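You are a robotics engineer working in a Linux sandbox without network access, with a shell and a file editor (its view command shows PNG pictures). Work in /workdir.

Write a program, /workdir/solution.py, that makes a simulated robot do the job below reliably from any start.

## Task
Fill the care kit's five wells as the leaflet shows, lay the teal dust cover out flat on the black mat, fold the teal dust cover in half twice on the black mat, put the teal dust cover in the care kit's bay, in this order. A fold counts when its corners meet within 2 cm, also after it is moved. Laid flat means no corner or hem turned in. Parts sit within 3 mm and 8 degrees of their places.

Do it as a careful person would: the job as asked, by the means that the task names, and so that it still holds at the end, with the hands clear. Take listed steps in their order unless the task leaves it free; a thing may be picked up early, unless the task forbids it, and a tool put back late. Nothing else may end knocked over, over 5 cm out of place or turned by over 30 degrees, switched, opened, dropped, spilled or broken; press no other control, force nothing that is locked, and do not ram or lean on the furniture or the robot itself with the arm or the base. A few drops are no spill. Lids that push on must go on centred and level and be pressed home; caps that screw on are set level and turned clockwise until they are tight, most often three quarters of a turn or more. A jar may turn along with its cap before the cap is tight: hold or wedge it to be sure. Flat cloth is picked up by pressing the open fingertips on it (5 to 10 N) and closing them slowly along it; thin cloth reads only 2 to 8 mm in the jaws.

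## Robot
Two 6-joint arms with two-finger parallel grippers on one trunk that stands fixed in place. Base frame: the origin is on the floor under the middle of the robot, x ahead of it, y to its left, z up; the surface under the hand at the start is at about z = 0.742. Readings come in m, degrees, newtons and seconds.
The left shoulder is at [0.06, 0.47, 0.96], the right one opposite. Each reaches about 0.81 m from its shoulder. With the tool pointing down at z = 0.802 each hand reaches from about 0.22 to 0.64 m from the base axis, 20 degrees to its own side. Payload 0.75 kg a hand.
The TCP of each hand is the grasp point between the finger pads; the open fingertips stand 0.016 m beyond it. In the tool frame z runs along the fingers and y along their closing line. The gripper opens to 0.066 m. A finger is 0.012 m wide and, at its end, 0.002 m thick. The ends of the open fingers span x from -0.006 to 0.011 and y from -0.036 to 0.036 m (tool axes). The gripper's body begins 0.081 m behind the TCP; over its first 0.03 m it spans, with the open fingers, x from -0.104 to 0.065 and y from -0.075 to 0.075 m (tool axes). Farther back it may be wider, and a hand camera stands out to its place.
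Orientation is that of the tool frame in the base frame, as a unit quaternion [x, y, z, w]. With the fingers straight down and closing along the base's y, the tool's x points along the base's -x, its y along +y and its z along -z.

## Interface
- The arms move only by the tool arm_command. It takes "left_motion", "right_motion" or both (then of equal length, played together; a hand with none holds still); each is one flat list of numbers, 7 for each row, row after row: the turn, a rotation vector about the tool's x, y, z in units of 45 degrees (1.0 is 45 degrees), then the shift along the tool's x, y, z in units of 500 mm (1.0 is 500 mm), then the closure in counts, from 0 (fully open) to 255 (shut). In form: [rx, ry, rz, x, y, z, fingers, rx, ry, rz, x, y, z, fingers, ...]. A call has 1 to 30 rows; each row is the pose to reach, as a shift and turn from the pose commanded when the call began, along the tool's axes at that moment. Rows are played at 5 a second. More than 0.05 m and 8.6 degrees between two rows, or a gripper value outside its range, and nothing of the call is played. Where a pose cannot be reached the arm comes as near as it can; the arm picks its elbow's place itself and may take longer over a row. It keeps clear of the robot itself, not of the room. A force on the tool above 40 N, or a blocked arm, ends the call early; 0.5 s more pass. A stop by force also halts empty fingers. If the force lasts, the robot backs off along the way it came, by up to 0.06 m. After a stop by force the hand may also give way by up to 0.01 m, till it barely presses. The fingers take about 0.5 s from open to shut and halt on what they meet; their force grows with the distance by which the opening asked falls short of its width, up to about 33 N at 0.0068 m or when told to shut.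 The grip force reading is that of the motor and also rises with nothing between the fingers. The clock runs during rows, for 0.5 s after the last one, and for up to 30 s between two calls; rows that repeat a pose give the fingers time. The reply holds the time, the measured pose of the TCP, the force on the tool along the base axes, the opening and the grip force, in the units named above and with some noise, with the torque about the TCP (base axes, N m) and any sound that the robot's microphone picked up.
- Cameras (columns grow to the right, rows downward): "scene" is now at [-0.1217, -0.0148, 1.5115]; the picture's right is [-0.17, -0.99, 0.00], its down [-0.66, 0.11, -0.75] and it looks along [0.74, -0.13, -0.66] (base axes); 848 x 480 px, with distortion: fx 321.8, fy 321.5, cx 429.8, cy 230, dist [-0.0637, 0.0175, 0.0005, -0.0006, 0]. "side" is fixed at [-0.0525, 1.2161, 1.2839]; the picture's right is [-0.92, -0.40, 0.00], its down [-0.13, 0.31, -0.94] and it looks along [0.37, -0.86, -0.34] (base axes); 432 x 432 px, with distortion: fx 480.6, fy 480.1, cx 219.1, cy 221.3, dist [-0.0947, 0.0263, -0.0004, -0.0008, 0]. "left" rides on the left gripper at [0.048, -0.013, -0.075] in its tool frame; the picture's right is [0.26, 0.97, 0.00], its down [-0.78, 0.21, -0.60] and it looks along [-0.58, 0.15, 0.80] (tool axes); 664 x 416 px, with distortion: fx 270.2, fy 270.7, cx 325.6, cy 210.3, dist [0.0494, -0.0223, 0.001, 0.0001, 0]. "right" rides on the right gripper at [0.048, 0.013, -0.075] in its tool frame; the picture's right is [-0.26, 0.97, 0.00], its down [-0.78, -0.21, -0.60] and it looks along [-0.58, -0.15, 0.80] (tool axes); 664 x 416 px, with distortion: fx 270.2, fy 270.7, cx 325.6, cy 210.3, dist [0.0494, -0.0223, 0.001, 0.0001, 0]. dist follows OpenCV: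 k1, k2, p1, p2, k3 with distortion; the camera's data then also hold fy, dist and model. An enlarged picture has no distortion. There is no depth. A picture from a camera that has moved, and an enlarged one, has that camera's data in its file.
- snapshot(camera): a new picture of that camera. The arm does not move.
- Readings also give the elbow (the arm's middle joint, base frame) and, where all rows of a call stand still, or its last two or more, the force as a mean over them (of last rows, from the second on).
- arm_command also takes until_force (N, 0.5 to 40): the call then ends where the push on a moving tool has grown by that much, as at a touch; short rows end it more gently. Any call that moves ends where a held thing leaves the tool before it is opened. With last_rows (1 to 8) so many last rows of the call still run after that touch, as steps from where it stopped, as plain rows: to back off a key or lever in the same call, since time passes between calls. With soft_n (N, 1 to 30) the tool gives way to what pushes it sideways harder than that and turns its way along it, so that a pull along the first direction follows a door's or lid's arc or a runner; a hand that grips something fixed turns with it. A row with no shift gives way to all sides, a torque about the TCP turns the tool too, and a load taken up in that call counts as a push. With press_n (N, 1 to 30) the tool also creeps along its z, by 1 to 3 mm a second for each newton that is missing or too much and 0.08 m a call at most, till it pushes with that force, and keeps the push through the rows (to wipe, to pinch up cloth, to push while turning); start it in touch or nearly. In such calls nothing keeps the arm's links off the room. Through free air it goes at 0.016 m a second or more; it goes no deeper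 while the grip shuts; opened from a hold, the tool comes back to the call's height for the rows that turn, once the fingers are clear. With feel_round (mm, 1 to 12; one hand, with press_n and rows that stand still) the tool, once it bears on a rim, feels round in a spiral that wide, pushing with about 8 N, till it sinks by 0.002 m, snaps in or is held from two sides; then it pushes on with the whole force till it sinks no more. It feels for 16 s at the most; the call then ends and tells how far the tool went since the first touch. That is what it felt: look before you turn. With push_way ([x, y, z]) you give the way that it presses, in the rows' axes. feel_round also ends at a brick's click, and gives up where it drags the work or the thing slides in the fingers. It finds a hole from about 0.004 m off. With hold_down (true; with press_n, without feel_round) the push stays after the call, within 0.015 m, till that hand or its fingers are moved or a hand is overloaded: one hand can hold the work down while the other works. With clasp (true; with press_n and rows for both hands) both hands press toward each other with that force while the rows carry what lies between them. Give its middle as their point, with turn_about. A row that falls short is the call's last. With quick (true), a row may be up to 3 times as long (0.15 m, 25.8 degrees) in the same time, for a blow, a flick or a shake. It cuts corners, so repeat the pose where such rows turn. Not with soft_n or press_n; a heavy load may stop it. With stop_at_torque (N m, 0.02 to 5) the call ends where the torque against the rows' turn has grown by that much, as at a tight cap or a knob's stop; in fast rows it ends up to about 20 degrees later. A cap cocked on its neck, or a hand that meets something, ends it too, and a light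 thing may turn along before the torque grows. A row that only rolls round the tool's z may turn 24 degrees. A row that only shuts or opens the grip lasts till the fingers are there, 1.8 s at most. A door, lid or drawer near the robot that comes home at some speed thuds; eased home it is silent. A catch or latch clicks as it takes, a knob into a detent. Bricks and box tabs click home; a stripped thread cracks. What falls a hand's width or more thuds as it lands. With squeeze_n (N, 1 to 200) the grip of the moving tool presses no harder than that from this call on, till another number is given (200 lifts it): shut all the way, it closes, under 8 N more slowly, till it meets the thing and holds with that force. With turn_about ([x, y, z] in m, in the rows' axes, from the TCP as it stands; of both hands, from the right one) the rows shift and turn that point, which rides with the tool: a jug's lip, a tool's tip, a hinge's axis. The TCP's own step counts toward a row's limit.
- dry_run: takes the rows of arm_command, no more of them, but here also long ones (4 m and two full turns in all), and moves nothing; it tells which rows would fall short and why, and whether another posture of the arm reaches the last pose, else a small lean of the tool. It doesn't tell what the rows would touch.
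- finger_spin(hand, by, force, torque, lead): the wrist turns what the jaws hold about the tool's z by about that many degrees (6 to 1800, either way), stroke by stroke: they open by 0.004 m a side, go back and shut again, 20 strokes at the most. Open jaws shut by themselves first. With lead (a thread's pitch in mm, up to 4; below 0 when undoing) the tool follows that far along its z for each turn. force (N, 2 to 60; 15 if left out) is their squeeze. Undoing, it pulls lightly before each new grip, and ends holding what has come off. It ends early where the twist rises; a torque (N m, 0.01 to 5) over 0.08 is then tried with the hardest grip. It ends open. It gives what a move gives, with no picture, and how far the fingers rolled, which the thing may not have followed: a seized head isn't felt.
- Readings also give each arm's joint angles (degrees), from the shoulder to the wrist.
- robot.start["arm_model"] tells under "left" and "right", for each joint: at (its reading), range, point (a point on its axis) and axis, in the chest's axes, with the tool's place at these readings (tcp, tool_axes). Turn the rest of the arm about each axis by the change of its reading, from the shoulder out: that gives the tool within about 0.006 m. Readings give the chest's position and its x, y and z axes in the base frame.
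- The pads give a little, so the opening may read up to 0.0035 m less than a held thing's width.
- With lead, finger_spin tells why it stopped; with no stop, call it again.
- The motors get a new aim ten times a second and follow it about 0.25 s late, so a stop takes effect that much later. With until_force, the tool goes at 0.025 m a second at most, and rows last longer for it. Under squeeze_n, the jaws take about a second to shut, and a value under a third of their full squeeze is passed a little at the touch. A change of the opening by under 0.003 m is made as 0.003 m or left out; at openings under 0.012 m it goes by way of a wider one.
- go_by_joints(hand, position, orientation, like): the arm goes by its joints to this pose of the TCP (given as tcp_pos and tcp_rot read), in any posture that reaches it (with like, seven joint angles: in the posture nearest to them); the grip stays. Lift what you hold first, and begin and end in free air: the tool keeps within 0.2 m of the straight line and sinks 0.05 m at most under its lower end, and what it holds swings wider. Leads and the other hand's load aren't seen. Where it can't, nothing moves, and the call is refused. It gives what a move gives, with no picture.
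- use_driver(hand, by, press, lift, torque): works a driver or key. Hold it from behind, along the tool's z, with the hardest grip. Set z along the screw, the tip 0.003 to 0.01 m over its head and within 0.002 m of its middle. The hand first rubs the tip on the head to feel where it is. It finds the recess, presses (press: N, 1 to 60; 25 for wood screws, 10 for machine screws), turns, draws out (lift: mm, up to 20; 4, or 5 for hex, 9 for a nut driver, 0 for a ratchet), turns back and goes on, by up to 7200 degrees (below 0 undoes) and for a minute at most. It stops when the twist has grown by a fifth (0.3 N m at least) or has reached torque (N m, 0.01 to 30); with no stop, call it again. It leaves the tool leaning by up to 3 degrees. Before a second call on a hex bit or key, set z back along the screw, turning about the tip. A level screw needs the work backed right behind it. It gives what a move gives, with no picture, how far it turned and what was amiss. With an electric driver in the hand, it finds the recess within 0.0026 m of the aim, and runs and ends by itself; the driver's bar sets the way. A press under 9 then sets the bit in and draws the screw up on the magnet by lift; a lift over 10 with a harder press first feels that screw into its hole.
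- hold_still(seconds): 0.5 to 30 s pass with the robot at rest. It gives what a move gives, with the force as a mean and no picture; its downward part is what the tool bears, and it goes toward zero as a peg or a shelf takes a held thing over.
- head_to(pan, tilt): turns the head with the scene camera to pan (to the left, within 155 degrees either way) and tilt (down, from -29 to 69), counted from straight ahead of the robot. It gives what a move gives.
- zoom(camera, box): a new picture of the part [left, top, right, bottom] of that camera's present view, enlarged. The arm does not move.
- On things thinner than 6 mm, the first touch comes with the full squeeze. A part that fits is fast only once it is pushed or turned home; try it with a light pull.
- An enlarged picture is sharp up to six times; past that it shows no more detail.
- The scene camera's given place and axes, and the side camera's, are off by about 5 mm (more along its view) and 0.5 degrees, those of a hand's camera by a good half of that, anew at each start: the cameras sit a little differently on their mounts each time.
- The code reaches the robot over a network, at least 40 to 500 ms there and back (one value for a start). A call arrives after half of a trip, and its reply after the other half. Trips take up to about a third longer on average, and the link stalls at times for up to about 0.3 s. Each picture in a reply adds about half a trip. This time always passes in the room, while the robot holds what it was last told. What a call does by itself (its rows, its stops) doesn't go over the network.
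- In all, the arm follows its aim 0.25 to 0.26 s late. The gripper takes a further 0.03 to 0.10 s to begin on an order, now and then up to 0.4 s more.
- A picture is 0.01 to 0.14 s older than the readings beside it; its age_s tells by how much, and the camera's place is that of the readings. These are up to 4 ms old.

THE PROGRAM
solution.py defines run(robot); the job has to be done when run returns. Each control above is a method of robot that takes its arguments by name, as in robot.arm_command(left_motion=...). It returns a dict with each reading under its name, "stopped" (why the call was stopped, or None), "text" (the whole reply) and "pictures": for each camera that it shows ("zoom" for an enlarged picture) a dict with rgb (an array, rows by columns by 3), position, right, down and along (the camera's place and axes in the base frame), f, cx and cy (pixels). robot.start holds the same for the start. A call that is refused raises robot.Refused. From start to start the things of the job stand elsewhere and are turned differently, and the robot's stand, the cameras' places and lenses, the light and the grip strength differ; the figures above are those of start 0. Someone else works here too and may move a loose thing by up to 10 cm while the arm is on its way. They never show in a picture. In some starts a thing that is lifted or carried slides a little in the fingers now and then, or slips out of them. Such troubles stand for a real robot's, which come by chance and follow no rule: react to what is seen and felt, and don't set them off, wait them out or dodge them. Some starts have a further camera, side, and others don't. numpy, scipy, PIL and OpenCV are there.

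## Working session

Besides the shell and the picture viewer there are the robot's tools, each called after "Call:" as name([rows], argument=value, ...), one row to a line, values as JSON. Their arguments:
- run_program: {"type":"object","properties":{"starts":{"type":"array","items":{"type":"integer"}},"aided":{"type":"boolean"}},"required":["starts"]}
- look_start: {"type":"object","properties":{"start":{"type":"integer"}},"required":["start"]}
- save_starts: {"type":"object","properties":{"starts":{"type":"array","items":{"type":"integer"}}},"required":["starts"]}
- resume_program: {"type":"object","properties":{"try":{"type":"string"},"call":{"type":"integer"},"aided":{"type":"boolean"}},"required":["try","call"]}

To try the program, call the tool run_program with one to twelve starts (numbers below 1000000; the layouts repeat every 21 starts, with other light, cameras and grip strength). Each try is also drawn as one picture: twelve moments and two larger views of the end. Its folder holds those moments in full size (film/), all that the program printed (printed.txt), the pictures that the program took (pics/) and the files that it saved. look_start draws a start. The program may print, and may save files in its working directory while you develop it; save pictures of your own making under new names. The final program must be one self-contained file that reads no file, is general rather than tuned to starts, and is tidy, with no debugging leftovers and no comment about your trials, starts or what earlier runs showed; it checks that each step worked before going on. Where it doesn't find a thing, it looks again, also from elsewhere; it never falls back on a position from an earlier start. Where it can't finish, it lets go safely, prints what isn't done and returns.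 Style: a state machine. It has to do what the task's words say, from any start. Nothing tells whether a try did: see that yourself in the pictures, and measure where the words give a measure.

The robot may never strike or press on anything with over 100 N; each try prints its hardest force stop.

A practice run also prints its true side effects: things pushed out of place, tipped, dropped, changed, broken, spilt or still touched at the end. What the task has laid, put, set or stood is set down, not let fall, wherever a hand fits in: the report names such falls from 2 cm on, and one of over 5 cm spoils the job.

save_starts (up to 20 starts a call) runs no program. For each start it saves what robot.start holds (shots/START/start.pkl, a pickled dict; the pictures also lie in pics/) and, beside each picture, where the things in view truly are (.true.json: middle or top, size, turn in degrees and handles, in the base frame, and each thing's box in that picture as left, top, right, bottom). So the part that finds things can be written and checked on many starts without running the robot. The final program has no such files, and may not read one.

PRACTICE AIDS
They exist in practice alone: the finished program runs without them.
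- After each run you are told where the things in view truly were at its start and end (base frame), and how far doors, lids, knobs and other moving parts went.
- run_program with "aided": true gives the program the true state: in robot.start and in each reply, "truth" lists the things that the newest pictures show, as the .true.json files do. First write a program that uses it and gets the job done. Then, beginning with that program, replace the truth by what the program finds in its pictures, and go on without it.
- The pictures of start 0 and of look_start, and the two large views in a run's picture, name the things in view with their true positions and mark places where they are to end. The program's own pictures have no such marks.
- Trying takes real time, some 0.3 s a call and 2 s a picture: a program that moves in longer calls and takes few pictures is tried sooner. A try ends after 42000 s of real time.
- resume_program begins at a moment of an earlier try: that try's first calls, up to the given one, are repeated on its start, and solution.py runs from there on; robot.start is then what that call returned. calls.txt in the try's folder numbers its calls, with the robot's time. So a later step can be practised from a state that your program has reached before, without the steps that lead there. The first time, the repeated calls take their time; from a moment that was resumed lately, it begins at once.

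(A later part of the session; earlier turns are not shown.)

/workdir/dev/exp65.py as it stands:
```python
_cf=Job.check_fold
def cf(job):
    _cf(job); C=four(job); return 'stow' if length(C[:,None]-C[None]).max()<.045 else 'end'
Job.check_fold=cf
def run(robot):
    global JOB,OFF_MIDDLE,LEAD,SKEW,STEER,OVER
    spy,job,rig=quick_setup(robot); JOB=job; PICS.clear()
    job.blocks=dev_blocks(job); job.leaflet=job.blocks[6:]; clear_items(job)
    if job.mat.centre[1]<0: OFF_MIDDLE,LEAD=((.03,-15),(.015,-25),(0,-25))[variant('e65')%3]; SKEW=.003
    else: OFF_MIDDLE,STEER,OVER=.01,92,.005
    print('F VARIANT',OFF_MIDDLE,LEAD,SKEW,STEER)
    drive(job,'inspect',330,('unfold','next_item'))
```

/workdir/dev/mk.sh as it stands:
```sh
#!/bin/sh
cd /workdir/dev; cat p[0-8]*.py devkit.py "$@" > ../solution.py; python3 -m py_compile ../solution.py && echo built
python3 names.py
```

```bash
cd /workdir/dev; cat p8c_fold.py
```

```text
    # ------------------------------------------------------------ folding and stowing

    def see_folded(self, size, tag):
        """The cloth's outline, which has to be about a rectangle of this size."""
        self.park()
        cloth = self.see_cloth(tag)
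        sides = cloth.rectangle()[2]
        if abs(sides - size).max() > 0.07 or not 0.75 < cloth.area / size.prod() < 1.45:
            raise Trouble("the dust cover has come out of its fold")
        return cloth

    def take_best(self, options):
        """Pinches in the best of these ways that keeps the hands apart; returns the pinches, or None after a miss."""
        choices = sorted(itertools.product(*options.values()), key=lambda plans: sum(plan.cost for plan in plans))
        for plans in choices:
            if len(plans) == 1 or between_hands(plans[0].pose(), plans[1].pose(), plans[0].opening) > 0.02:
                pinches = dict(zip(options, plans))
                return pinches if self.take(pinches, 3) else None
        raise Trouble("the hands cannot pinch the dust cover where it lies")

    def drape(self, pinches, goal, facing, hang):
        """Lifts the ridge between two pinches till both halves hang, and draws them over the table's edge onto the mat.

        The ridge ends at the goal, facing this way.
        """
        rig, toward = self.rig, way(facing)
        start = (rig["left"].tip + rig["right"].tip)[:2] / 2
        turn = wrap(facing + 90 - heading(pinches["left"].point - pinches["right"].point))
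        first, edge = turn - facing, goal - toward * (goal[0] - BEFORE_TABLE) / toward[0]
        carry(rig, held_path(rig, pinches, [(start, 0.1, 0)]), 0.1)
        hook("ridge", self, "half", pinches)
        carry(rig, held_path(rig, pinches, [(start + share * (edge - start), hang + 0.05, share * first)
                                            for share in np.linspace(0, 1, 9)]), 0.11)
        rig.wait(0.6)
        hook("pairs", self, "hanging")
        carry(rig, held_path(rig, pinches, [(edge + share * (goal - edge), rise * hang, np.interp(share, [0.2, 0.7], [first, turn]))
                                            for share, rise in DRAPE]), 0.09)
        hook("pairs", self, "laid")

    def leave_fold(self, aways, opening):
        """Lets go of the fold, and moves the hands apart."""
        rig = self.rig
        apart = unit(rig["left"].tip - rig["right"].tip)[:2]
        let_go(rig, dict.fromkeys(HANDS, aways), opening)
        rig.move({name: [leaned(rig[name], rig[name].tip + at(0.03 * SIDE[name] * apart, 0.02), rig[name].pose[1])] for name in HANDS})

    def fold_once(self):
        """Both hands pinch up the line midway between the long hems, and lay the halves down with their hems toward the robot."""
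        rig, cloth = self.rig, self.cloth
        self.far, self.ironed = "left" if self.mat.centre[1] > 0 else "right", 0
        side, box, corners, options = SIDE[self.far], cloth.box(), cloth.corners(), {}
        across, along = unit(box[1] - box[0]), unit(box[0] - box[3])
        for name, ends in zip(HANDS, (corners[:2], corners[:1:-1])):
            out = SIDE[name] * along
            hems = [cloth.edge(end - 0.06 * out, sign * across) for end, sign in zip(ends, (-1, 1))]
            middle = cloth.edge(np.mean(hems, 0) + 0.06 * out - STAGGER * across, out)
            plans = pinch_options(rig[name], middle - INSET * out, heading(across), 0.052, (1, 1), 0, self.blocks)
            options[name] = list(itertools.islice(plans, 3))
        hook("flat", self)
        pinches = self.take_best(options)
        if pinches is None:
            return "inspect"
        hook("ridge", self, "ridge", pinches)
        self.foldings += 1
        self.drape(pinches, CREASE_AT * [1, side], side * STRIP_TURN, 0.135)
        self.tail = CREASE_AT * [1, side] - 0.15 * way(side * STRIP_TURN)
        self.leave_fold(way(side * STRIP_TURN), 0.04)
        return "bare_hem"

    def see_strip(self):
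        """The middles of the strip's closed edge and of its hems, and the way from the former to the latter."""
        cloth = self.see_folded(STRIP, "strip")
        middle, along, sides = cloth.rectangle()
        along = along * np.sign(along[1])
        out, points = normal_of(along), []
        for sign in (-1, 1):
            ends = [cloth.edge(middle + 0.04 * sign * out + end * sides[1] / 2 * along, end * along) for end in (-1, 1)]
            points.append(cloth.edge(np.mean(ends, 0) + 0.03 * sign * out, sign * out))
        hook("strip", self, along, out, points)
        return *points, out

    def see_bare(self, hem, out, aside):
        """How much of the lower hem lies bare, so far to the left and to the right of its middle."""
        spots = {name: hem - SIDE[name] * aside * normal_of(out) for name in HANDS}
        camera = self.rig.enlarge(at([spot + a * normal_of(out) + b * out for spot in spots.values()
                                      for a in (-0.04, 0.04) for b in (-0.05, 0.04)], MAT_Z))
        bare = {name: hem_band(camera, spot, out)[1] for name, spot in spots.items()}
        hook("bared", self, camera, bare)
        return bare

    def bare_hem(self):
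        """Both hands slide the strip's upper layer toward the closed edge, till a narrow band of the lower one lies bare."""
        rig, (crease, hem, out) = self.rig, self.see_strip()
        bare, draws = self.see_bare(hem, out, 0.06), {}
        for name in HANDS:
            spot = crease + DRAW_INSET * out - SIDE[name] * DRAW_APART * normal_of(out)
            draws[name] = next(pinch_options(rig[name], spot, heading(out) + 90, DRAW_OPENING, (2, 2), 0, self.blocks), None)
        if min(bare.values()) < BARING - 0.0015 and None not in draws.values():
            travel(rig, {name: plan.pose(0.03) for name, plan in draws.items()}, self.blocks, DRAW_OPENING)
            touch_down(rig, draws)
            for _ in range(4):
                short = {name: BARING - width + 0.001 * (not width) for name, width in bare.items() if width < BARING - 0.001}
                if short:
                    draw_back(rig, draws, {name: -(lack + 0.0005) * out for name, lack in short.items()})
                    bare = self.see_bare(hem, out, 0.06)
            rig.move({name: [lifted(rig[name], rig[name].pose, MAT_Z + 0.06)] for name in HANDS}, 0.06)
        return "fold_twice"

    def set_on_band(self, name, plan, out):
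        """Presses the fingertips down on the bare band, and sets them anew till they are just outside the upper hem."""
        rig = self.rig
        for _ in range(5):
            touch_down(rig, {name: plan}, HEM_PRESS)
            short = HEM_LEAD - finger_lead(rig.look(name), plan, out).mean()
            hook("note", "lead", round((HEM_LEAD - short) * 1e3, 1))
            if abs(short) < 0.0013:
                return
            rig.move({name: [plan.pose(0.022)]}, 0.06)
            plan.point = plan.point + np.clip(0.8 * short, -0.006, 0.006) * out
        touch_down(rig, {name: plan}, HEM_PRESS)

    def fold_twice(self):
        """One hand pinches both hems at their middle, from the bare band; the other the closed edge opposite. Then they drape it."""
        rig, far, near, (crease, hem, out) = self.rig, self.far, OTHER[self.far], self.see_strip()
        hook("ends", self, hem, out)
        bare = min(self.see_bare(hem, out, HEM_OPENING / 2).values())
        if not 0.004 < bare < 0.015:
            raise Trouble("the hems of the first fold do not lie as they should")
        hems = Pinch(hem - (bare + HEM_INSET) * out, heading(-out), HEM_TILT, HEM_OPENING, (1, 1))
        pinches = {near: hems, far: Pinch(crease + CREASE_INSET * out - SKEW * normal_of(out), heading(-out), 0, HEM_OPENING, (2, 2))}
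        travel(rig, {near: hems.pose(0.025)}, self.blocks, HEM_OPENING)
        hems.point = hem_band(rig.look(near), hem, out)[0] - (bare + HEM_INSET) * out
        self.set_on_band(near, hems, out)
        travel(rig, {far: pinches[far].pose(0.035)}, self.blocks, HEM_OPENING)
        touch_down(rig, {far: pinches[far]}, HEM_PRESS)
        gather(rig, pinches, HEM_PRESS)
        hook("undrawn", self)
        lift_pinch(rig, pinches)
        hook("ridge", self, "ridge2", pinches)
        if rig[near].opening < FOUR_LAYERS or not holds(rig[far]):
            raise Trouble("a pinch has missed a layer")
        toward = way(self.spine_way())
        self.drape(pinches, PACKET_FROM + [abs(toward) @ [PACKET[1], PACKET[0] / 2], 0.04 * toward[1]], self.spine_way(), 0.19)
        self.tail = rig[near].tip[:2] - 0.19 * toward
        return "take_spine"

    def spine_way(self):
        """The way that the packet's spine is to face: toward the case, as far as the mat leaves room behind it."""
        return np.interp(self.mat.centre[1], [-0.18, -0.08, 0.07], [-5, -15, -37])

    def plan_handover(self):
        """The left hand's pose, leaning out of the way, and the right hand's pinch beside it at the middle of the spine."""
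        left, right = self.rig["left"], self.rig["right"]
        along = unit(left.tip - right.tip)[:2]
        point = (left.tip + right.tip)[:2] / 2 - 0.009 * normal_of(along)
        plans = list(pinch_options(right, point, heading(along) + 90, SPINE_OPENING, (0, 4), 0.85, self.blocks))
        for lean, plan in itertools.product(range(0, 50, 5), plans):
            pose = leaned(left, left.tip + 0.01 * UP, rot(at(normal_of(along), 0.0) * math.radians(lean)) @ left.pose[1], 0.585)
            if min(between_hands(pose, plan.pose(rise), 0.01) for rise in (0.0, 0.04)) > 0.014:
                try:
                    self.rig.trace({"right": self.trail_path(plan)}, 0.2, 60, {"right": right.posture(*plan.pose())})
                    hook("note", "handover", lean, plan.azimuth, plan.tilt)
                    return pose, plan
                except Trouble:
                    continue
        raise Trouble("the right hand cannot take the packet over")

    def grip_spine(self, plan, force=0.0):
        """Lowers the right hand's jaws astride the raised spine and shuts them; False unless they hold all its layers."""
        rig = self.rig
        rig.move({"right": [plan.pose(0.04)]}, 0.06, opening=plan.opening)
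        if force:
            touch_down(rig, {"right": plan}, force)
            gather(rig, {"right": plan}, force)
        else:
            rig.move({"right": [plan.pose(0.002)]}, 0.04)
        for opening in np.linspace(plan.opening, 0.0, 3)[1:] if not force else ():
            rig.follow({"right": [rig["right"].q] + [rig["right"].nearest(*plan.pose(0.002, width), rig["right"].q)
                                                     for width in np.linspace(rig["right"].opening, opening, 5)[1:]]}, opening)
        rig.jaws(["right"], 0.0)
        hook("spine", self, "shut")
        return rig["right"].opening > FOUR_LAYERS

    def take_spine(self):
        """While the left hand keeps the spine up, the right one pinches its middle, so that it stands there; then both let go."""
        rig = self.rig
        hook("stack", self, "draped")
        pose, self.spine = self.plan_handover()
        let_go(rig, {"right": np.zeros(2)}, 0.024)
        carry(rig, {"left": [pose]}, 0.04)
        self.hover_over_spine()
        self.grip_spine(self.spine)
        draw_out(rig, ["left"], 0.02)
        self.park(["left"])
        hook("stack", self, "handed")
        rig.jaws(["right"], 0.024, 5)
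        rig.move({"right": [self.spine.pose(0.045)]}, 0.04)
        return "check_fold"

    def hover_over_spine(self):
        """Turns the right hand as its pinch on the spine needs it, well away from the left hand, and then brings it there."""
        rig, (pos, axes) = self.rig, self.spine.pose(0.04)
        aside = pos + at(0.07 * unit(pos - rig["left"].tip)[:2], 0.02), axes
        travel(rig, {"right": aside}, self.blocks, self.spine.opening, 0.83)
        rig.move({"right": [(pos, axes)]}, 0.08)

    def see_corners(self, cloth, outs, z, view=None):
        """How far apart the packet's loose corners lie, from an enlargement of them."""
        self.tail = cloth.points[np.argmax(cloth.points @ outs.sum(0))]
        camera = self.rig.enlarge(at([self.tail + [a, b] @ outs for a in (-0.09, 0.03) for b in (-0.09, 0.03)], z), 0, view)
        spread = corner_spread(camera, outs, z)
        hook("close", self, view, camera, spread)
        return spread

    def check_fold(self):
        """Checks that the packet's corners meet; if they do not, it is to be opened and folded anew."""
        toward = way(self.spine_way())
        cloth = self.see_folded(PACKET, "packet")
        hook("stack", self, "mat")
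        self.folded = self.see_corners(cloth, np.array([-toward, -SIDE[self.far] * normal_of(toward)]), PACKET_Z) < CORNERS_MEET
        return "stow" if self.folded or self.foldings >= MOST_FOLDINGS else "unfold"

    def trail_path(self, plan):
        """Poses that lead the packet by this pinch on its spine low over the rim and squarely into the bay."""
        side, start, shares, paths = SIDE[self.far], plan.shut(), np.linspace(0, 1, 25)[:, None], []
        crab = side * math.degrees(math.atan2(OFF_MIDDLE, PACKET[1] / 2))
        end, out = self.kit.bay + SPINE_IN_BAY + [side * OFF_MIDDLE, -OVER], way(self.spine_way() + crab)
        for swerve in np.arange(-0.1, 0.25, 0.01):
            knots = start, start + 0.09 * out, end + [swerve, 0.5 * (start[1] - end[1])], end
            spots = sum(math.comb(3, k) * shares ** k * (1 - shares) ** (3 - k) * knot for k, knot in enumerate(knots))
            tail, turns = start - TRAIL * out, []
            for spot in spots:
                tail = spot - TRAIL * unit(spot - tail)
                turns.append(wrap(heading(spot - tail) - heading(out)))
            crowding = max(0.0, 0.11 - least_gap(self.leaflet, at(spots, MAT_Z)))
            paths.append((abs(wrap(self.spine_way() + turns[-1] + STEER)) + 3000 * crowding, swerve, spots, turns))
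        *_, spots, turns = min(paths)
        hook("note", "swerve", *_)
        turns = np.array(turns) * wrap(-90 - self.spine_way()) / turns[-1] - LEAD * np.interp(shares[:, 0], [0, 0.15, 0.75, 1], [0, 1, 1, 0])
        heights = np.minimum(np.interp(spots[:, 1] - self.kit.bay[1], *INTO_BAY), 0.02 + 0.8 * length(spots - start))
        steps = list(zip(spots, heights, turns, shares[:, 0])) + [(end + [0, OVER], height, turns[-1], 1) for height in (0.038, 0.016)]
        return [leaned(self.rig["right"], at(spot, MAT_Z + height),
                       rot([math.radians(BAY_LEAN) * max(0.0, 2 * share - 1), 0, 0])
                       @ attitude(plan.azimuth + turn, plan.tilt * max(0.0, 1 - 2 * share)), 0.58)
                for spot, height, turn, share in steps]

    def stow(self):
        """The right hand takes the packet by its spine and trails it into the bay, so that the corners stay stacked."""
        rig, plan, toward = self.rig, self.spine, way(self.spine_way())
        self.see_kit()
        plan.point = plan.point - 0.002 * toward + OFF_MIDDLE * SIDE[self.far] * normal_of(toward)
        travel(rig, {"right": plan.pose(0.045)}, self.blocks, plan.opening)
        for opening in (0.056, 0.06, 0.064):
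            plan.opening = opening
            if self.grip_spine(plan, SPINE_PRESS):
                break
            rig.jaws(["right"], 0.024, 5)
        else:
            raise Trouble("the fingers do not get hold of the whole packet")
        hook("stack", self, "regripped")
        carry(rig, {"right": self.trail_path(plan)}, 0.08)
        hook("stack", self, "laid")
        let_go(rig, {"right": np.array([0.0, 1.0])}, 0.02)
        return "check_stowed"

    def check_stowed(self):
        """Checks that the packet lies within the bay and, from straight above them, that its corners still meet."""
        rig, outs, axes = self.rig, np.array([[0.0, 1.0], [-SIDE[self.far], 0.0]]), attitude(-90)
        self.park()
        hook("bay", self)
        hook("stack", self, "bay")
        cloth = find_cloth(self.see_kit(), BAY_Z)
        within = cloth is not None and (abs((cloth.points - self.kit.bay) @ self.kit.axes.T) < BAY_HALF + 0.012).all()
        eye = at(self.kit.bay + [-0.02, 0.125] + 0.105 * outs[1], MAT_Z + 0.2)
        travel(rig, {"right": leaned(rig["right"], eye + axes @ (TIP - CAMERA_PLACE), axes, 0.585)}, self.blocks, 0.0)
        view = rig.look("right")
        cloth = find_cloth(view, BAY_Z)
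        if cloth is None:
            raise Trouble("the dust cover is not in the bay")
        self.folded = self.see_corners(cloth, outs, BAY_Z, view) < CORNERS_MEET
        hook("note", "within", within, (self.tail - self.kit.bay).round(3))
        self.stowed = within and (self.folded or self.foldings >= MOST_FOLDINGS)
        return "next_item" if self.stowed else "unfold"

    def unfold(self):
        """Pinches the top layer of the folded cloth near its loose corners, so that it falls open when lifted."""
        self.park()
        cloth, options, self.folded = self.see_cloth("unfold"), [], False
        blocks = [block for block in self.blocks if block.aside(cloth.centre) > 0]
        for corner, name, jaw_way in itertools.product(cloth.corners(), HANDS, range(0, 180, 30)):
            spot = corner + 0.06 * unit(cloth.centre - corner)
            for plan in itertools.islice(pinch_options(self.rig[name], spot, jaw_way, 0.05, (3, 3), 0, blocks), 1):
                missed = sum(length(point - spot) < 0.03 for point in self.missed)
                options.append((0.3 * plan.cost + missed + (0 if self.tail is None else 20 * length(spot - self.tail)), name, plan))
        if not options:
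            raise Trouble("no hand can pinch the dust cover where it lies")
        _, name, plan = min(options, key=lambda option: option[0])
        if not self.take({name: plan}, 2):
            raise Trouble("the fingers missed the dust cover")
        self.holder = name
        carry(self.rig, {name: [upright(self.rig[name], at(plan.point, 1.05), plan.azimuth)]}, 0.15)
        return "trail"

    # ------------------------------------------------------------ recovering and ending

    def leave_cloth(self):
        """After a fold that has gone wrong: lets go of the cloth if it lies on the table, to open it again."""
        if any(holds(arm) and arm.tip[2] > MAT_Z + 0.05 for arm in self.rig.arms.values()):
            return "recover_cloth"
        self.put_down(HANDS)
        return "unfold"

    def recover_cloth(self):
        """After a slip: trails what one hand still holds, or else looks afresh."""
        held = [name for name in HANDS if holds(self.rig[name])]
        if not held:
            self.put_down(HANDS)
            return "inspect"
        self.holder = held[0] if len(held) == 1 else self.far or held[0]
        let_go(self.rig, {OTHER[self.holder]: np.zeros(2)})
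        self.park([OTHER[self.holder]])
        return "trail"

    def return_cloth(self):
        """Where the cloth cannot be trailed: sets it down on the mat."""
        if not holds(self.rig[self.holder]):
            return "recover_cloth"
        self.heap(self.rig[self.holder].tip[:2])
        return "inspect"

    def free_hands(self):
        """The last resort: lowers whatever a hand holds straight down till it is borne, lets go and withdraws."""
        rig = self.rig
        for name in HANDS:
            if holds(rig[name]):
                rig.plumb(name, MAT_Z + 0.01 - rig[name].tip[2] if self.load is None else TABLE_Z - self.load.place.foot[2])
                rig.jaws([name], min(rig[name].opening + 0.02, FULL_OPENING), 5, squeeze_n=200)
            rig.plumb(name, 0.98 - rig[name].tip[2])
        self.load = None
        for name in HANDS:
            rig.jump(name, rig[name].posture(*self.rest_pose(name)))
        return "next_item"

    def give_up(self):
        self.free_hands()
        return "report"

    def report(self):
        """Prints what is not done."""
        undone = [f"the {item.name} is not in its well" for k, item in enumerate(ITEMS) if k not in self.packed]
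        undone += ["the dust cover has not been laid out flat"] * (not self.flat)
        undone += ["the dust cover is not folded twice with its corners together"] * (not self.folded)
        undone += ["the dust cover is not in the bay"] * (not self.stowed)
        print("Not done: " + "; ".join(undone) + "." if undone else "The care kit is packed.")
        return "end"


# The state that follows when one of these fails.
FALLBACKS = {
    **dict.fromkeys(("survey", "calibrate"), "survey"),
    **dict.fromkeys(("next_item", "search", "plan_item", "grasp", "deliver", "set_down", "insert"), "recover_item"),
    **dict.fromkeys(("inspect", "take_tail", "lay_out", "smooth"), "recover_cloth"),
    "trail": "return_cloth",
    **dict.fromkeys(("pick_up", "fold_once", "bare_hem", "fold_twice", "take_spine", "check_fold", "stow", "check_stowed",
                     "unfold"), "leave_cloth"),
    **dict.fromkeys(("recover_item", "recover_cloth", "return_cloth", "leave_cloth"), "free_hands"),
    **dict.fromkeys(("free_hands", "give_up"), "report"),
}
MOST_FAILURES = 12  # of any one state


def run(robot):
    job, state, failures = Job(robot), "survey", collections.Counter()
    while state != "end":
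        try:
            state = getattr(job, state)()
        except (Trouble, robot.Refused, ValueError, IndexError) as trouble:  # the last two: a picture showed too little to fit
            print(f"{state}: {trouble}")
            failures[state] += 1
            state = FALLBACKS[state] if failures[state] < MOST_FAILURES else "give_up"
```

```bash
cd /workdir/dev; cat p8b_spread.py; sed -n 1,70p p8a_items.py
```

```text
    # ------------------------------------------------------------ spreading the cloth

    def see_cloth(self, tag):
        for grow in ((0.04, 0.08), (0.2, 0.45)):
            camera = self.rig.enlarge(at(self.mat.place((MAT_HALF + grow) * [[-1, -1], [1, -1], [1, 1], [-1, 1]]), MAT_Z))
            self.cloth = find_cloth(camera)
            hook("see", self, camera, tag)
            if self.cloth is not None and (self.holder or not self.cloth.cut_off):
                break
        if self.cloth is None:
            raise Trouble("the dust cover is not in sight")
        return self.cloth

    def bluntness(self, cloth, slack):
        """By how much the bluntest corner falls short; endless unless the whole rectangle shows and lies on the mat."""
        if cloth.area < 0.975 * CLOTH.prod():
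            return math.inf
        corners, tips = cloth.hem_corners(), cloth.corners()
        sides = length(corners - np.roll(corners, -1, 0)) - np.tile(CLOTH, 2)
        blunt = ((corners - tips) * unit(corners - cloth.centre)).sum(1)
        hook("note", "flat?", round(cloth.area / CLOTH.prod(), 3), sides.round(3), blunt.round(3), self.mat.local(tips).round(3).tolist())
        whole = (sides > -SHORTFALLS - slack).all() and (abs(self.mat.local(tips)) < MAT_HALF + slack).all()
        return blunt.max() if whole else math.inf

    def inspect(self):
        """Decides from the cloth's silhouette whether it is to be spread, smoothed or folded."""
        self.holder = None
        self.park()
        cloth = self.see_cloth("inspect")
        blunt = self.bluntness(cloth, 0.003 * bool(self.ironed))
        self.flat = blunt < (-math.inf, 0.012, 0.016)[self.ironed]
        if self.flat:
            return "fold_once"
        if blunt < 0.022 and self.ironed < 2:
            return "smooth"
        self.ironed = 0
        self.spreadings += 1
        if self.spreadings > MOST_SPREADINGS:
            return "report"
        hems = cloth.long_hems()
        hook("note", "hems", [round(hem[0], 2) for hem in hems])
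        for doubt, *tips in hems:
            pinches = doubt < min(1.5, hems[0][0] + 0.12) and self.lays < 5 and self.plan_pair(cloth, tips)
            if pinches:
                self.lays += 1
                if not self.take(pinches):
                    return "inspect"
                self.span = HEM_SPAN
                return "lay_out"
        self.lays = 0
        return "pick_up"

    def plan_pair(self, cloth, tips):
        """Pinches for the left and the right hand at these two tips, or None."""
        pinches = {}
        for name, tip, other in zip(HANDS, tips, tips[::-1]):
            pinches[name] = plan_tip_pinch(self.rig[name], cloth, tip, self.blocks, other.point)
        if None in pinches.values():
            return None
        gap = between_hands(*(plan.pose() for plan in pinches.values()))
        return pinches if gap > 0.02 else None

    def take(self, pinches, tries=1):
        """Pinches the cloth; unless every hand gets hold of it, they all put it down again."""
        if len(pinch(self.rig, pinches, self.blocks, tries)) == len(pinches):
            self.missed = []
            return True
        hook("note", "a pinch missed the dust cover")
        self.missed += [plan.point for plan in pinches.values()]
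        self.put_down(pinches)
        return False

    def put_down(self, names):
        rig = self.rig
        held = [name for name in names if holds(rig[name])]
        if held:
            rig.move({name: [leaned(rig[name], at(rig[name].tip, MAT_Z + 0.012), rig[name].pose[1], 0.585)] for name in held}, 0.1)
        let_go(rig, dict.fromkeys(names, np.zeros(2)))

    def pick_up(self):
        """Takes the tip that looks most like a corner."""
        cloth, options = self.cloth, []
        for tip, name in itertools.product(cloth.tips, HANDS):
            plan = plan_tip_pinch(self.rig[name], cloth, tip, self.blocks)
            if plan:
                missed = sum(length(point - plan.point) < 0.03 for point in self.missed)
                options.append((max(tip.angle, 100) / 20 + 10 * tip.clutter + 0.3 * plan.cost + missed, name, plan))
        if not options:
            raise Trouble("no hand can pinch the dust cover where it lies")
        _, name, plan = min(options, key=lambda option: option[0])
        if not self.take({name: plan}):
            return "inspect"
        self.holder = name
        return "trail"

    def trail(self):
        """Lets the cloth hang from one hand and trails it over the mat: what hung lowest is a corner."""
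        rig, name = self.rig, self.holder
        arm, side, middle = rig[name], SIDE[name], self.mat.centre
        spot, direction = np.array([middle[0] - 0.1, np.clip(-0.11 * side, middle[1] - 0.17, middle[1] + 0.25)]), way(72 * side)
        azimuth, tip = azimuth_of(arm.pose[1]), arm.tip
        place = arm.shoulder[:2] + way(arm.bearing(tip)) * np.clip(length(tip[:2] - arm.shoulder[:2]), 0.36, 0.66)
        carry(rig, {name: [upright(arm, at((tip[:2] + place) / 2, max(tip[2], 0.88)), azimuth), upright(arm, at(place, 1.03), azimuth),
                           upright(arm, at((place + spot) / 2, 1.16), azimuth), upright(arm, at(spot, 1.27), arm.bearing(spot))]}, 0.18)
        rig.wait(1.0)
        carry(rig, {name: [upright(arm, at(spot + direction * out, z), arm.bearing(spot))
                           for out, z in ((0.1, 1.2), (0.22, 1.09), (0.33, 0.99), (0.44, 0.95))]})
        self.direction = direction
        return "take_tail"

    def tail_of(self, cloth):
        tip = min(cloth.tips, key=lambda tip: tip.point @ self.direction)
        outermost = cloth.points[np.argmin(cloth.points @ self.direction)]
        return tip if (tip.point - outermost) @ self.direction < 0.015 else cloth.tip_at(outermost)

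    def take_tail(self):
        """The other hand takes the end that trailed last; if it cannot, that end is to be picked up afresh."""
        rig, other = self.rig, OTHER[self.holder]
        for _ in range(3):
            cloth = self.see_cloth("tail")
            tail = self.tail_of(cloth)
            hook("note", "tail", tail, "reach", length(at(tail.point, MAT_Z) - rig[self.holder].tip))
            plan = plan_tip_pinch(rig[other], cloth, tail, self.blocks, rig[self.holder].tip)
            if plan is None or between_hands(plan.pose(), rig[self.holder].pose) < 0.03:
                break
            if pinch(rig, {other: plan}, self.blocks):
                self.span = DIAGONAL_SPAN
                return "lay_out"
            let_go(rig, {other: -self.direction})
            self.park([other])
        self.heap(tail.point + 0.28 * self.direction)
        return "inspect"

    def heap(self, place):
        """Sets what the holding hand has down on the mat."""
        name, self.holder = self.holder, None
        arm = self.rig[name]
        place = self.mat.place(np.clip(self.mat.local(place), [0.1, 0.17] - MAT_HALF, MAT_HALF - [0.1, 0.13]))
        carry(self.rig, {name: [upright(arm, at(place, MAT_Z + 0.04), azimuth_of(arm.pose[1]))]}, 0.16)
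        let_go(self.rig, {name: np.zeros(2)}, 0.04)

    def carry_pair(self, steps, speed=0.13):
        """Both hands, pointing toward each other, through steps of (x, y, z, distance between them, dip)."""
        carry(self.rig, {name: [pointing_in(self.rig[name], [x, y + SIDE[name] * apart / 2, z], dip, -90)
                                for x, y, z, apart, dip in steps] for name in HANDS}, speed)

    def lay_out(self):
        """Draws the cloth taut between the hands, lets it down before the table, and trails it over the edge onto the mat.

        Held by a long hem, it lands flat; held by opposite corners, it lands with a long hem on top.
        """
        rig, (x, y) = self.rig, self.mat.centre + [np.interp(self.mat.centre[1], [-0.18, -0.1], [-0.012, 0]), self.span / 2 - 0.206]
        left, right = (rig[name].tip for name in HANDS)
        middle, apart = (left + right) / 2, min(length(left - right), self.span - 0.01)
        self.carry_pair([(middle[0] / 2 + 0.19, (middle[1] + y) / 2, 0.99, apart, 75), (x - 0.13, y, 1.1, apart, 65),
                         (x - 0.21, y, 1.1, apart, 62)])
        while apart < self.span:
            apart = min(apart + 0.02, self.span)
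            self.carry_pair([(x - 0.21, y, 1.1, apart, 62)], 0.05)
            reached = length(rig["left"].tip - rig["right"].tip)
            hook("note", "stretch", round(apart, 3), round(reached, 4), rig["left"].force, rig["right"].force)
            if reached < apart - 0.004:
                apart = reached - 0.005
                break
        self.carry_pair([(x - 0.275, y, 1.08, apart, 62), (x - 0.275, y, 1.01, apart, 62)])
        hook("hung", self)
        short = 0.0 if self.span == HEM_SPAN else 0.04
        self.carry_pair([(x + ahead - short * share, y, z, apart, dip) for ahead, z, dip, share in (
            (-0.18, 0.95, 60, 0.15), (-0.08, 0.865, 60, 0.4), (0.02, 0.8, 60, 0.7), (0.07, 0.77, 58, 0.9),
            (0.097, 0.757, 58, 1), (0.106, 0.752, 58, 1))], 0.11)
        hook("laid", self)
        draw_out(rig, HANDS)
        return "inspect"

    def smooth(self):
        """Strokes out the four corners, which curl where they were pinched."""
        corners = self.cloth.hem_corners()
        self.ironed += 1
        for pair in (corners[1:3], corners[[0, 3]]):
            iron(self.rig, {name: plan_stroke(self.rig, name, corner, unit(np.sign(corner - self.cloth.centre) * [1.2, 1.0]),
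                                              0.052, 1, self.blocks) for name, corner in zip(HANDS, pair)}, self.blocks)
        return "inspect"


# ---------------------------------------------------------------- the job

SHORTFALLS = np.array([0.005, 0.025, 0.005, 0.012])  # allowed in the flat cloth's left, far, right and near hem
STRIP_TURN = 12.0  # the strip lies so far off the y axis that both hands reach its middle
CREASE_AT, PACKET_FROM = np.array([0.48, 0.1]), np.array([0.275, -0.025])  # where the folds are laid, within both hands' reach
INSET, CREASE_INSET, HEM_INSET = 0.026, 0.015, 0.0045  # of the pinches, from the cloth's edge
STAGGER, BARING = -0.0035, 0.0068  # the first fold is off the middle, so that a band of the lower hem lies bare
DRAW_INSET, DRAW_APART, DRAW_OPENING = 0.055, 0.11, 0.03
HEM_TILT, HEM_PRESS, HEM_LEAD, HEM_OPENING = 34, 8.0, 0.0026, 0.046
SPINE_OPENING, SPINE_PRESS, FOUR_LAYERS = 0.046, 5.0, 0.0024
BEFORE_TABLE = 0.2
# Laying down cloth that hangs: the share of the way, and the hands' height as a share of its length.
DRAPE = (0.0, 0.72), (0.2, 0.68), (0.4, 0.54), (0.62, 0.33), (0.8, 0.14), (0.92, 0.065), (1.0, 0.045)
# Trailing the packet into the bay: places to the left of the bay's middle, and the hand's heights there.
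INTO_BAY = (-0.1, -0.04, 0.17, 0.28), (0.046, 0.07, 0.075, 0.03)
SPINE_IN_BAY, TRAIL, BAY_LEAN = np.array([-0.01, -0.096]), 0.18, 20
LEAD, SKEW, STEER, OVER = 0, 0.0, 95, 0.014
OFF_MIDDLE = 0.03  # the packet is trailed from so far toward its closed side; that keeps its top layer from creeping
PACKET_Z, BAY_Z, BAY_HALF = MAT_Z + 0.004, FLOOR_Z + 0.004, np.array([0.149, 0.114])
CORNERS_MEET = 0.0165  # as seen, with a margin for what does not show
MOST_FOLDINGS, MOST_SPREADINGS, MOST_ITEM_TRIES = 7, 45, 12


class Job:
    """What is known of the table, and one method for each state of the job; each returns the next state."""

    def __init__(self, robot):
        self.rig = Rig(robot)
        self.mat = self.kit = None
        self.blocks, self.leaflet, self.heap_block = [], [], []
        self.places, self.packed, self.tries, self.barred = {}, set(), collections.Counter(), []
        self.number = self.move = self.load = None
        self.cloth = self.holder = self.direction = self.span = None
        self.missed = []
        self.lays = self.ironed = self.spreadings = self.foldings = 0
        self.far = self.tail = self.spine = None
        self.flat = self.folded = self.stowed = False

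    def rest_pose(self, name):
        arm = self.rig[name]
        bearing = SIDE[name] * 30
        return at(arm.shoulder[:2] + 0.28 * way(bearing), 1.06), attitude(bearing)

    def survey(self):
        """Finds the mat, and from it how the head camera truly sits."""
        rig = self.rig
        for name in HANDS:
            rig.jump(name, rig[name].posture(*self.rest_pose(name)))
        for pan, tilt in ((0, 48), (-15, 44), (15, 44), (0, 56)):
            rig.turn_head(pan, tilt)
            mat = find_mat(rig.look("scene"))
            if mat is None:
                continue
            camera = rig.enlarge(at(mat.outline(0.04), MAT_Z))
            fitted = fit_head(camera, mat)
            if fitted is not None:
                true, self.mat = fitted
                rig.head_turn, rig.head_shift = camera.axes.T @ true.axes, (true.pos - camera.pos) @ camera.axes
                rig.head = rig.head.placed(true.axes, true.pos)
                return "calibrate"
        raise Trouble("the black mat is not in sight")

    def calibrate(self):
        """Fits each arm's model to its hand camera's pictures of the mat."""
        rig = self.rig
        for name in HANDS:
            arm, cameras = rig[name], []
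            for attempt in range(3):
                for q, _ in lookouts(arm, self.mat, 10 if attempt == 0 else 6, attempt):
```

```bash
cd /workdir/dev; sed -i 's/if reached < apart - 0.004:/if reached < apart - (0.006 if self.span == HEM_SPAN else 0.004):/' p8b_spread.py; ./mk.sh hooksm.py exp65.py
```

```text
built
undefined []
```

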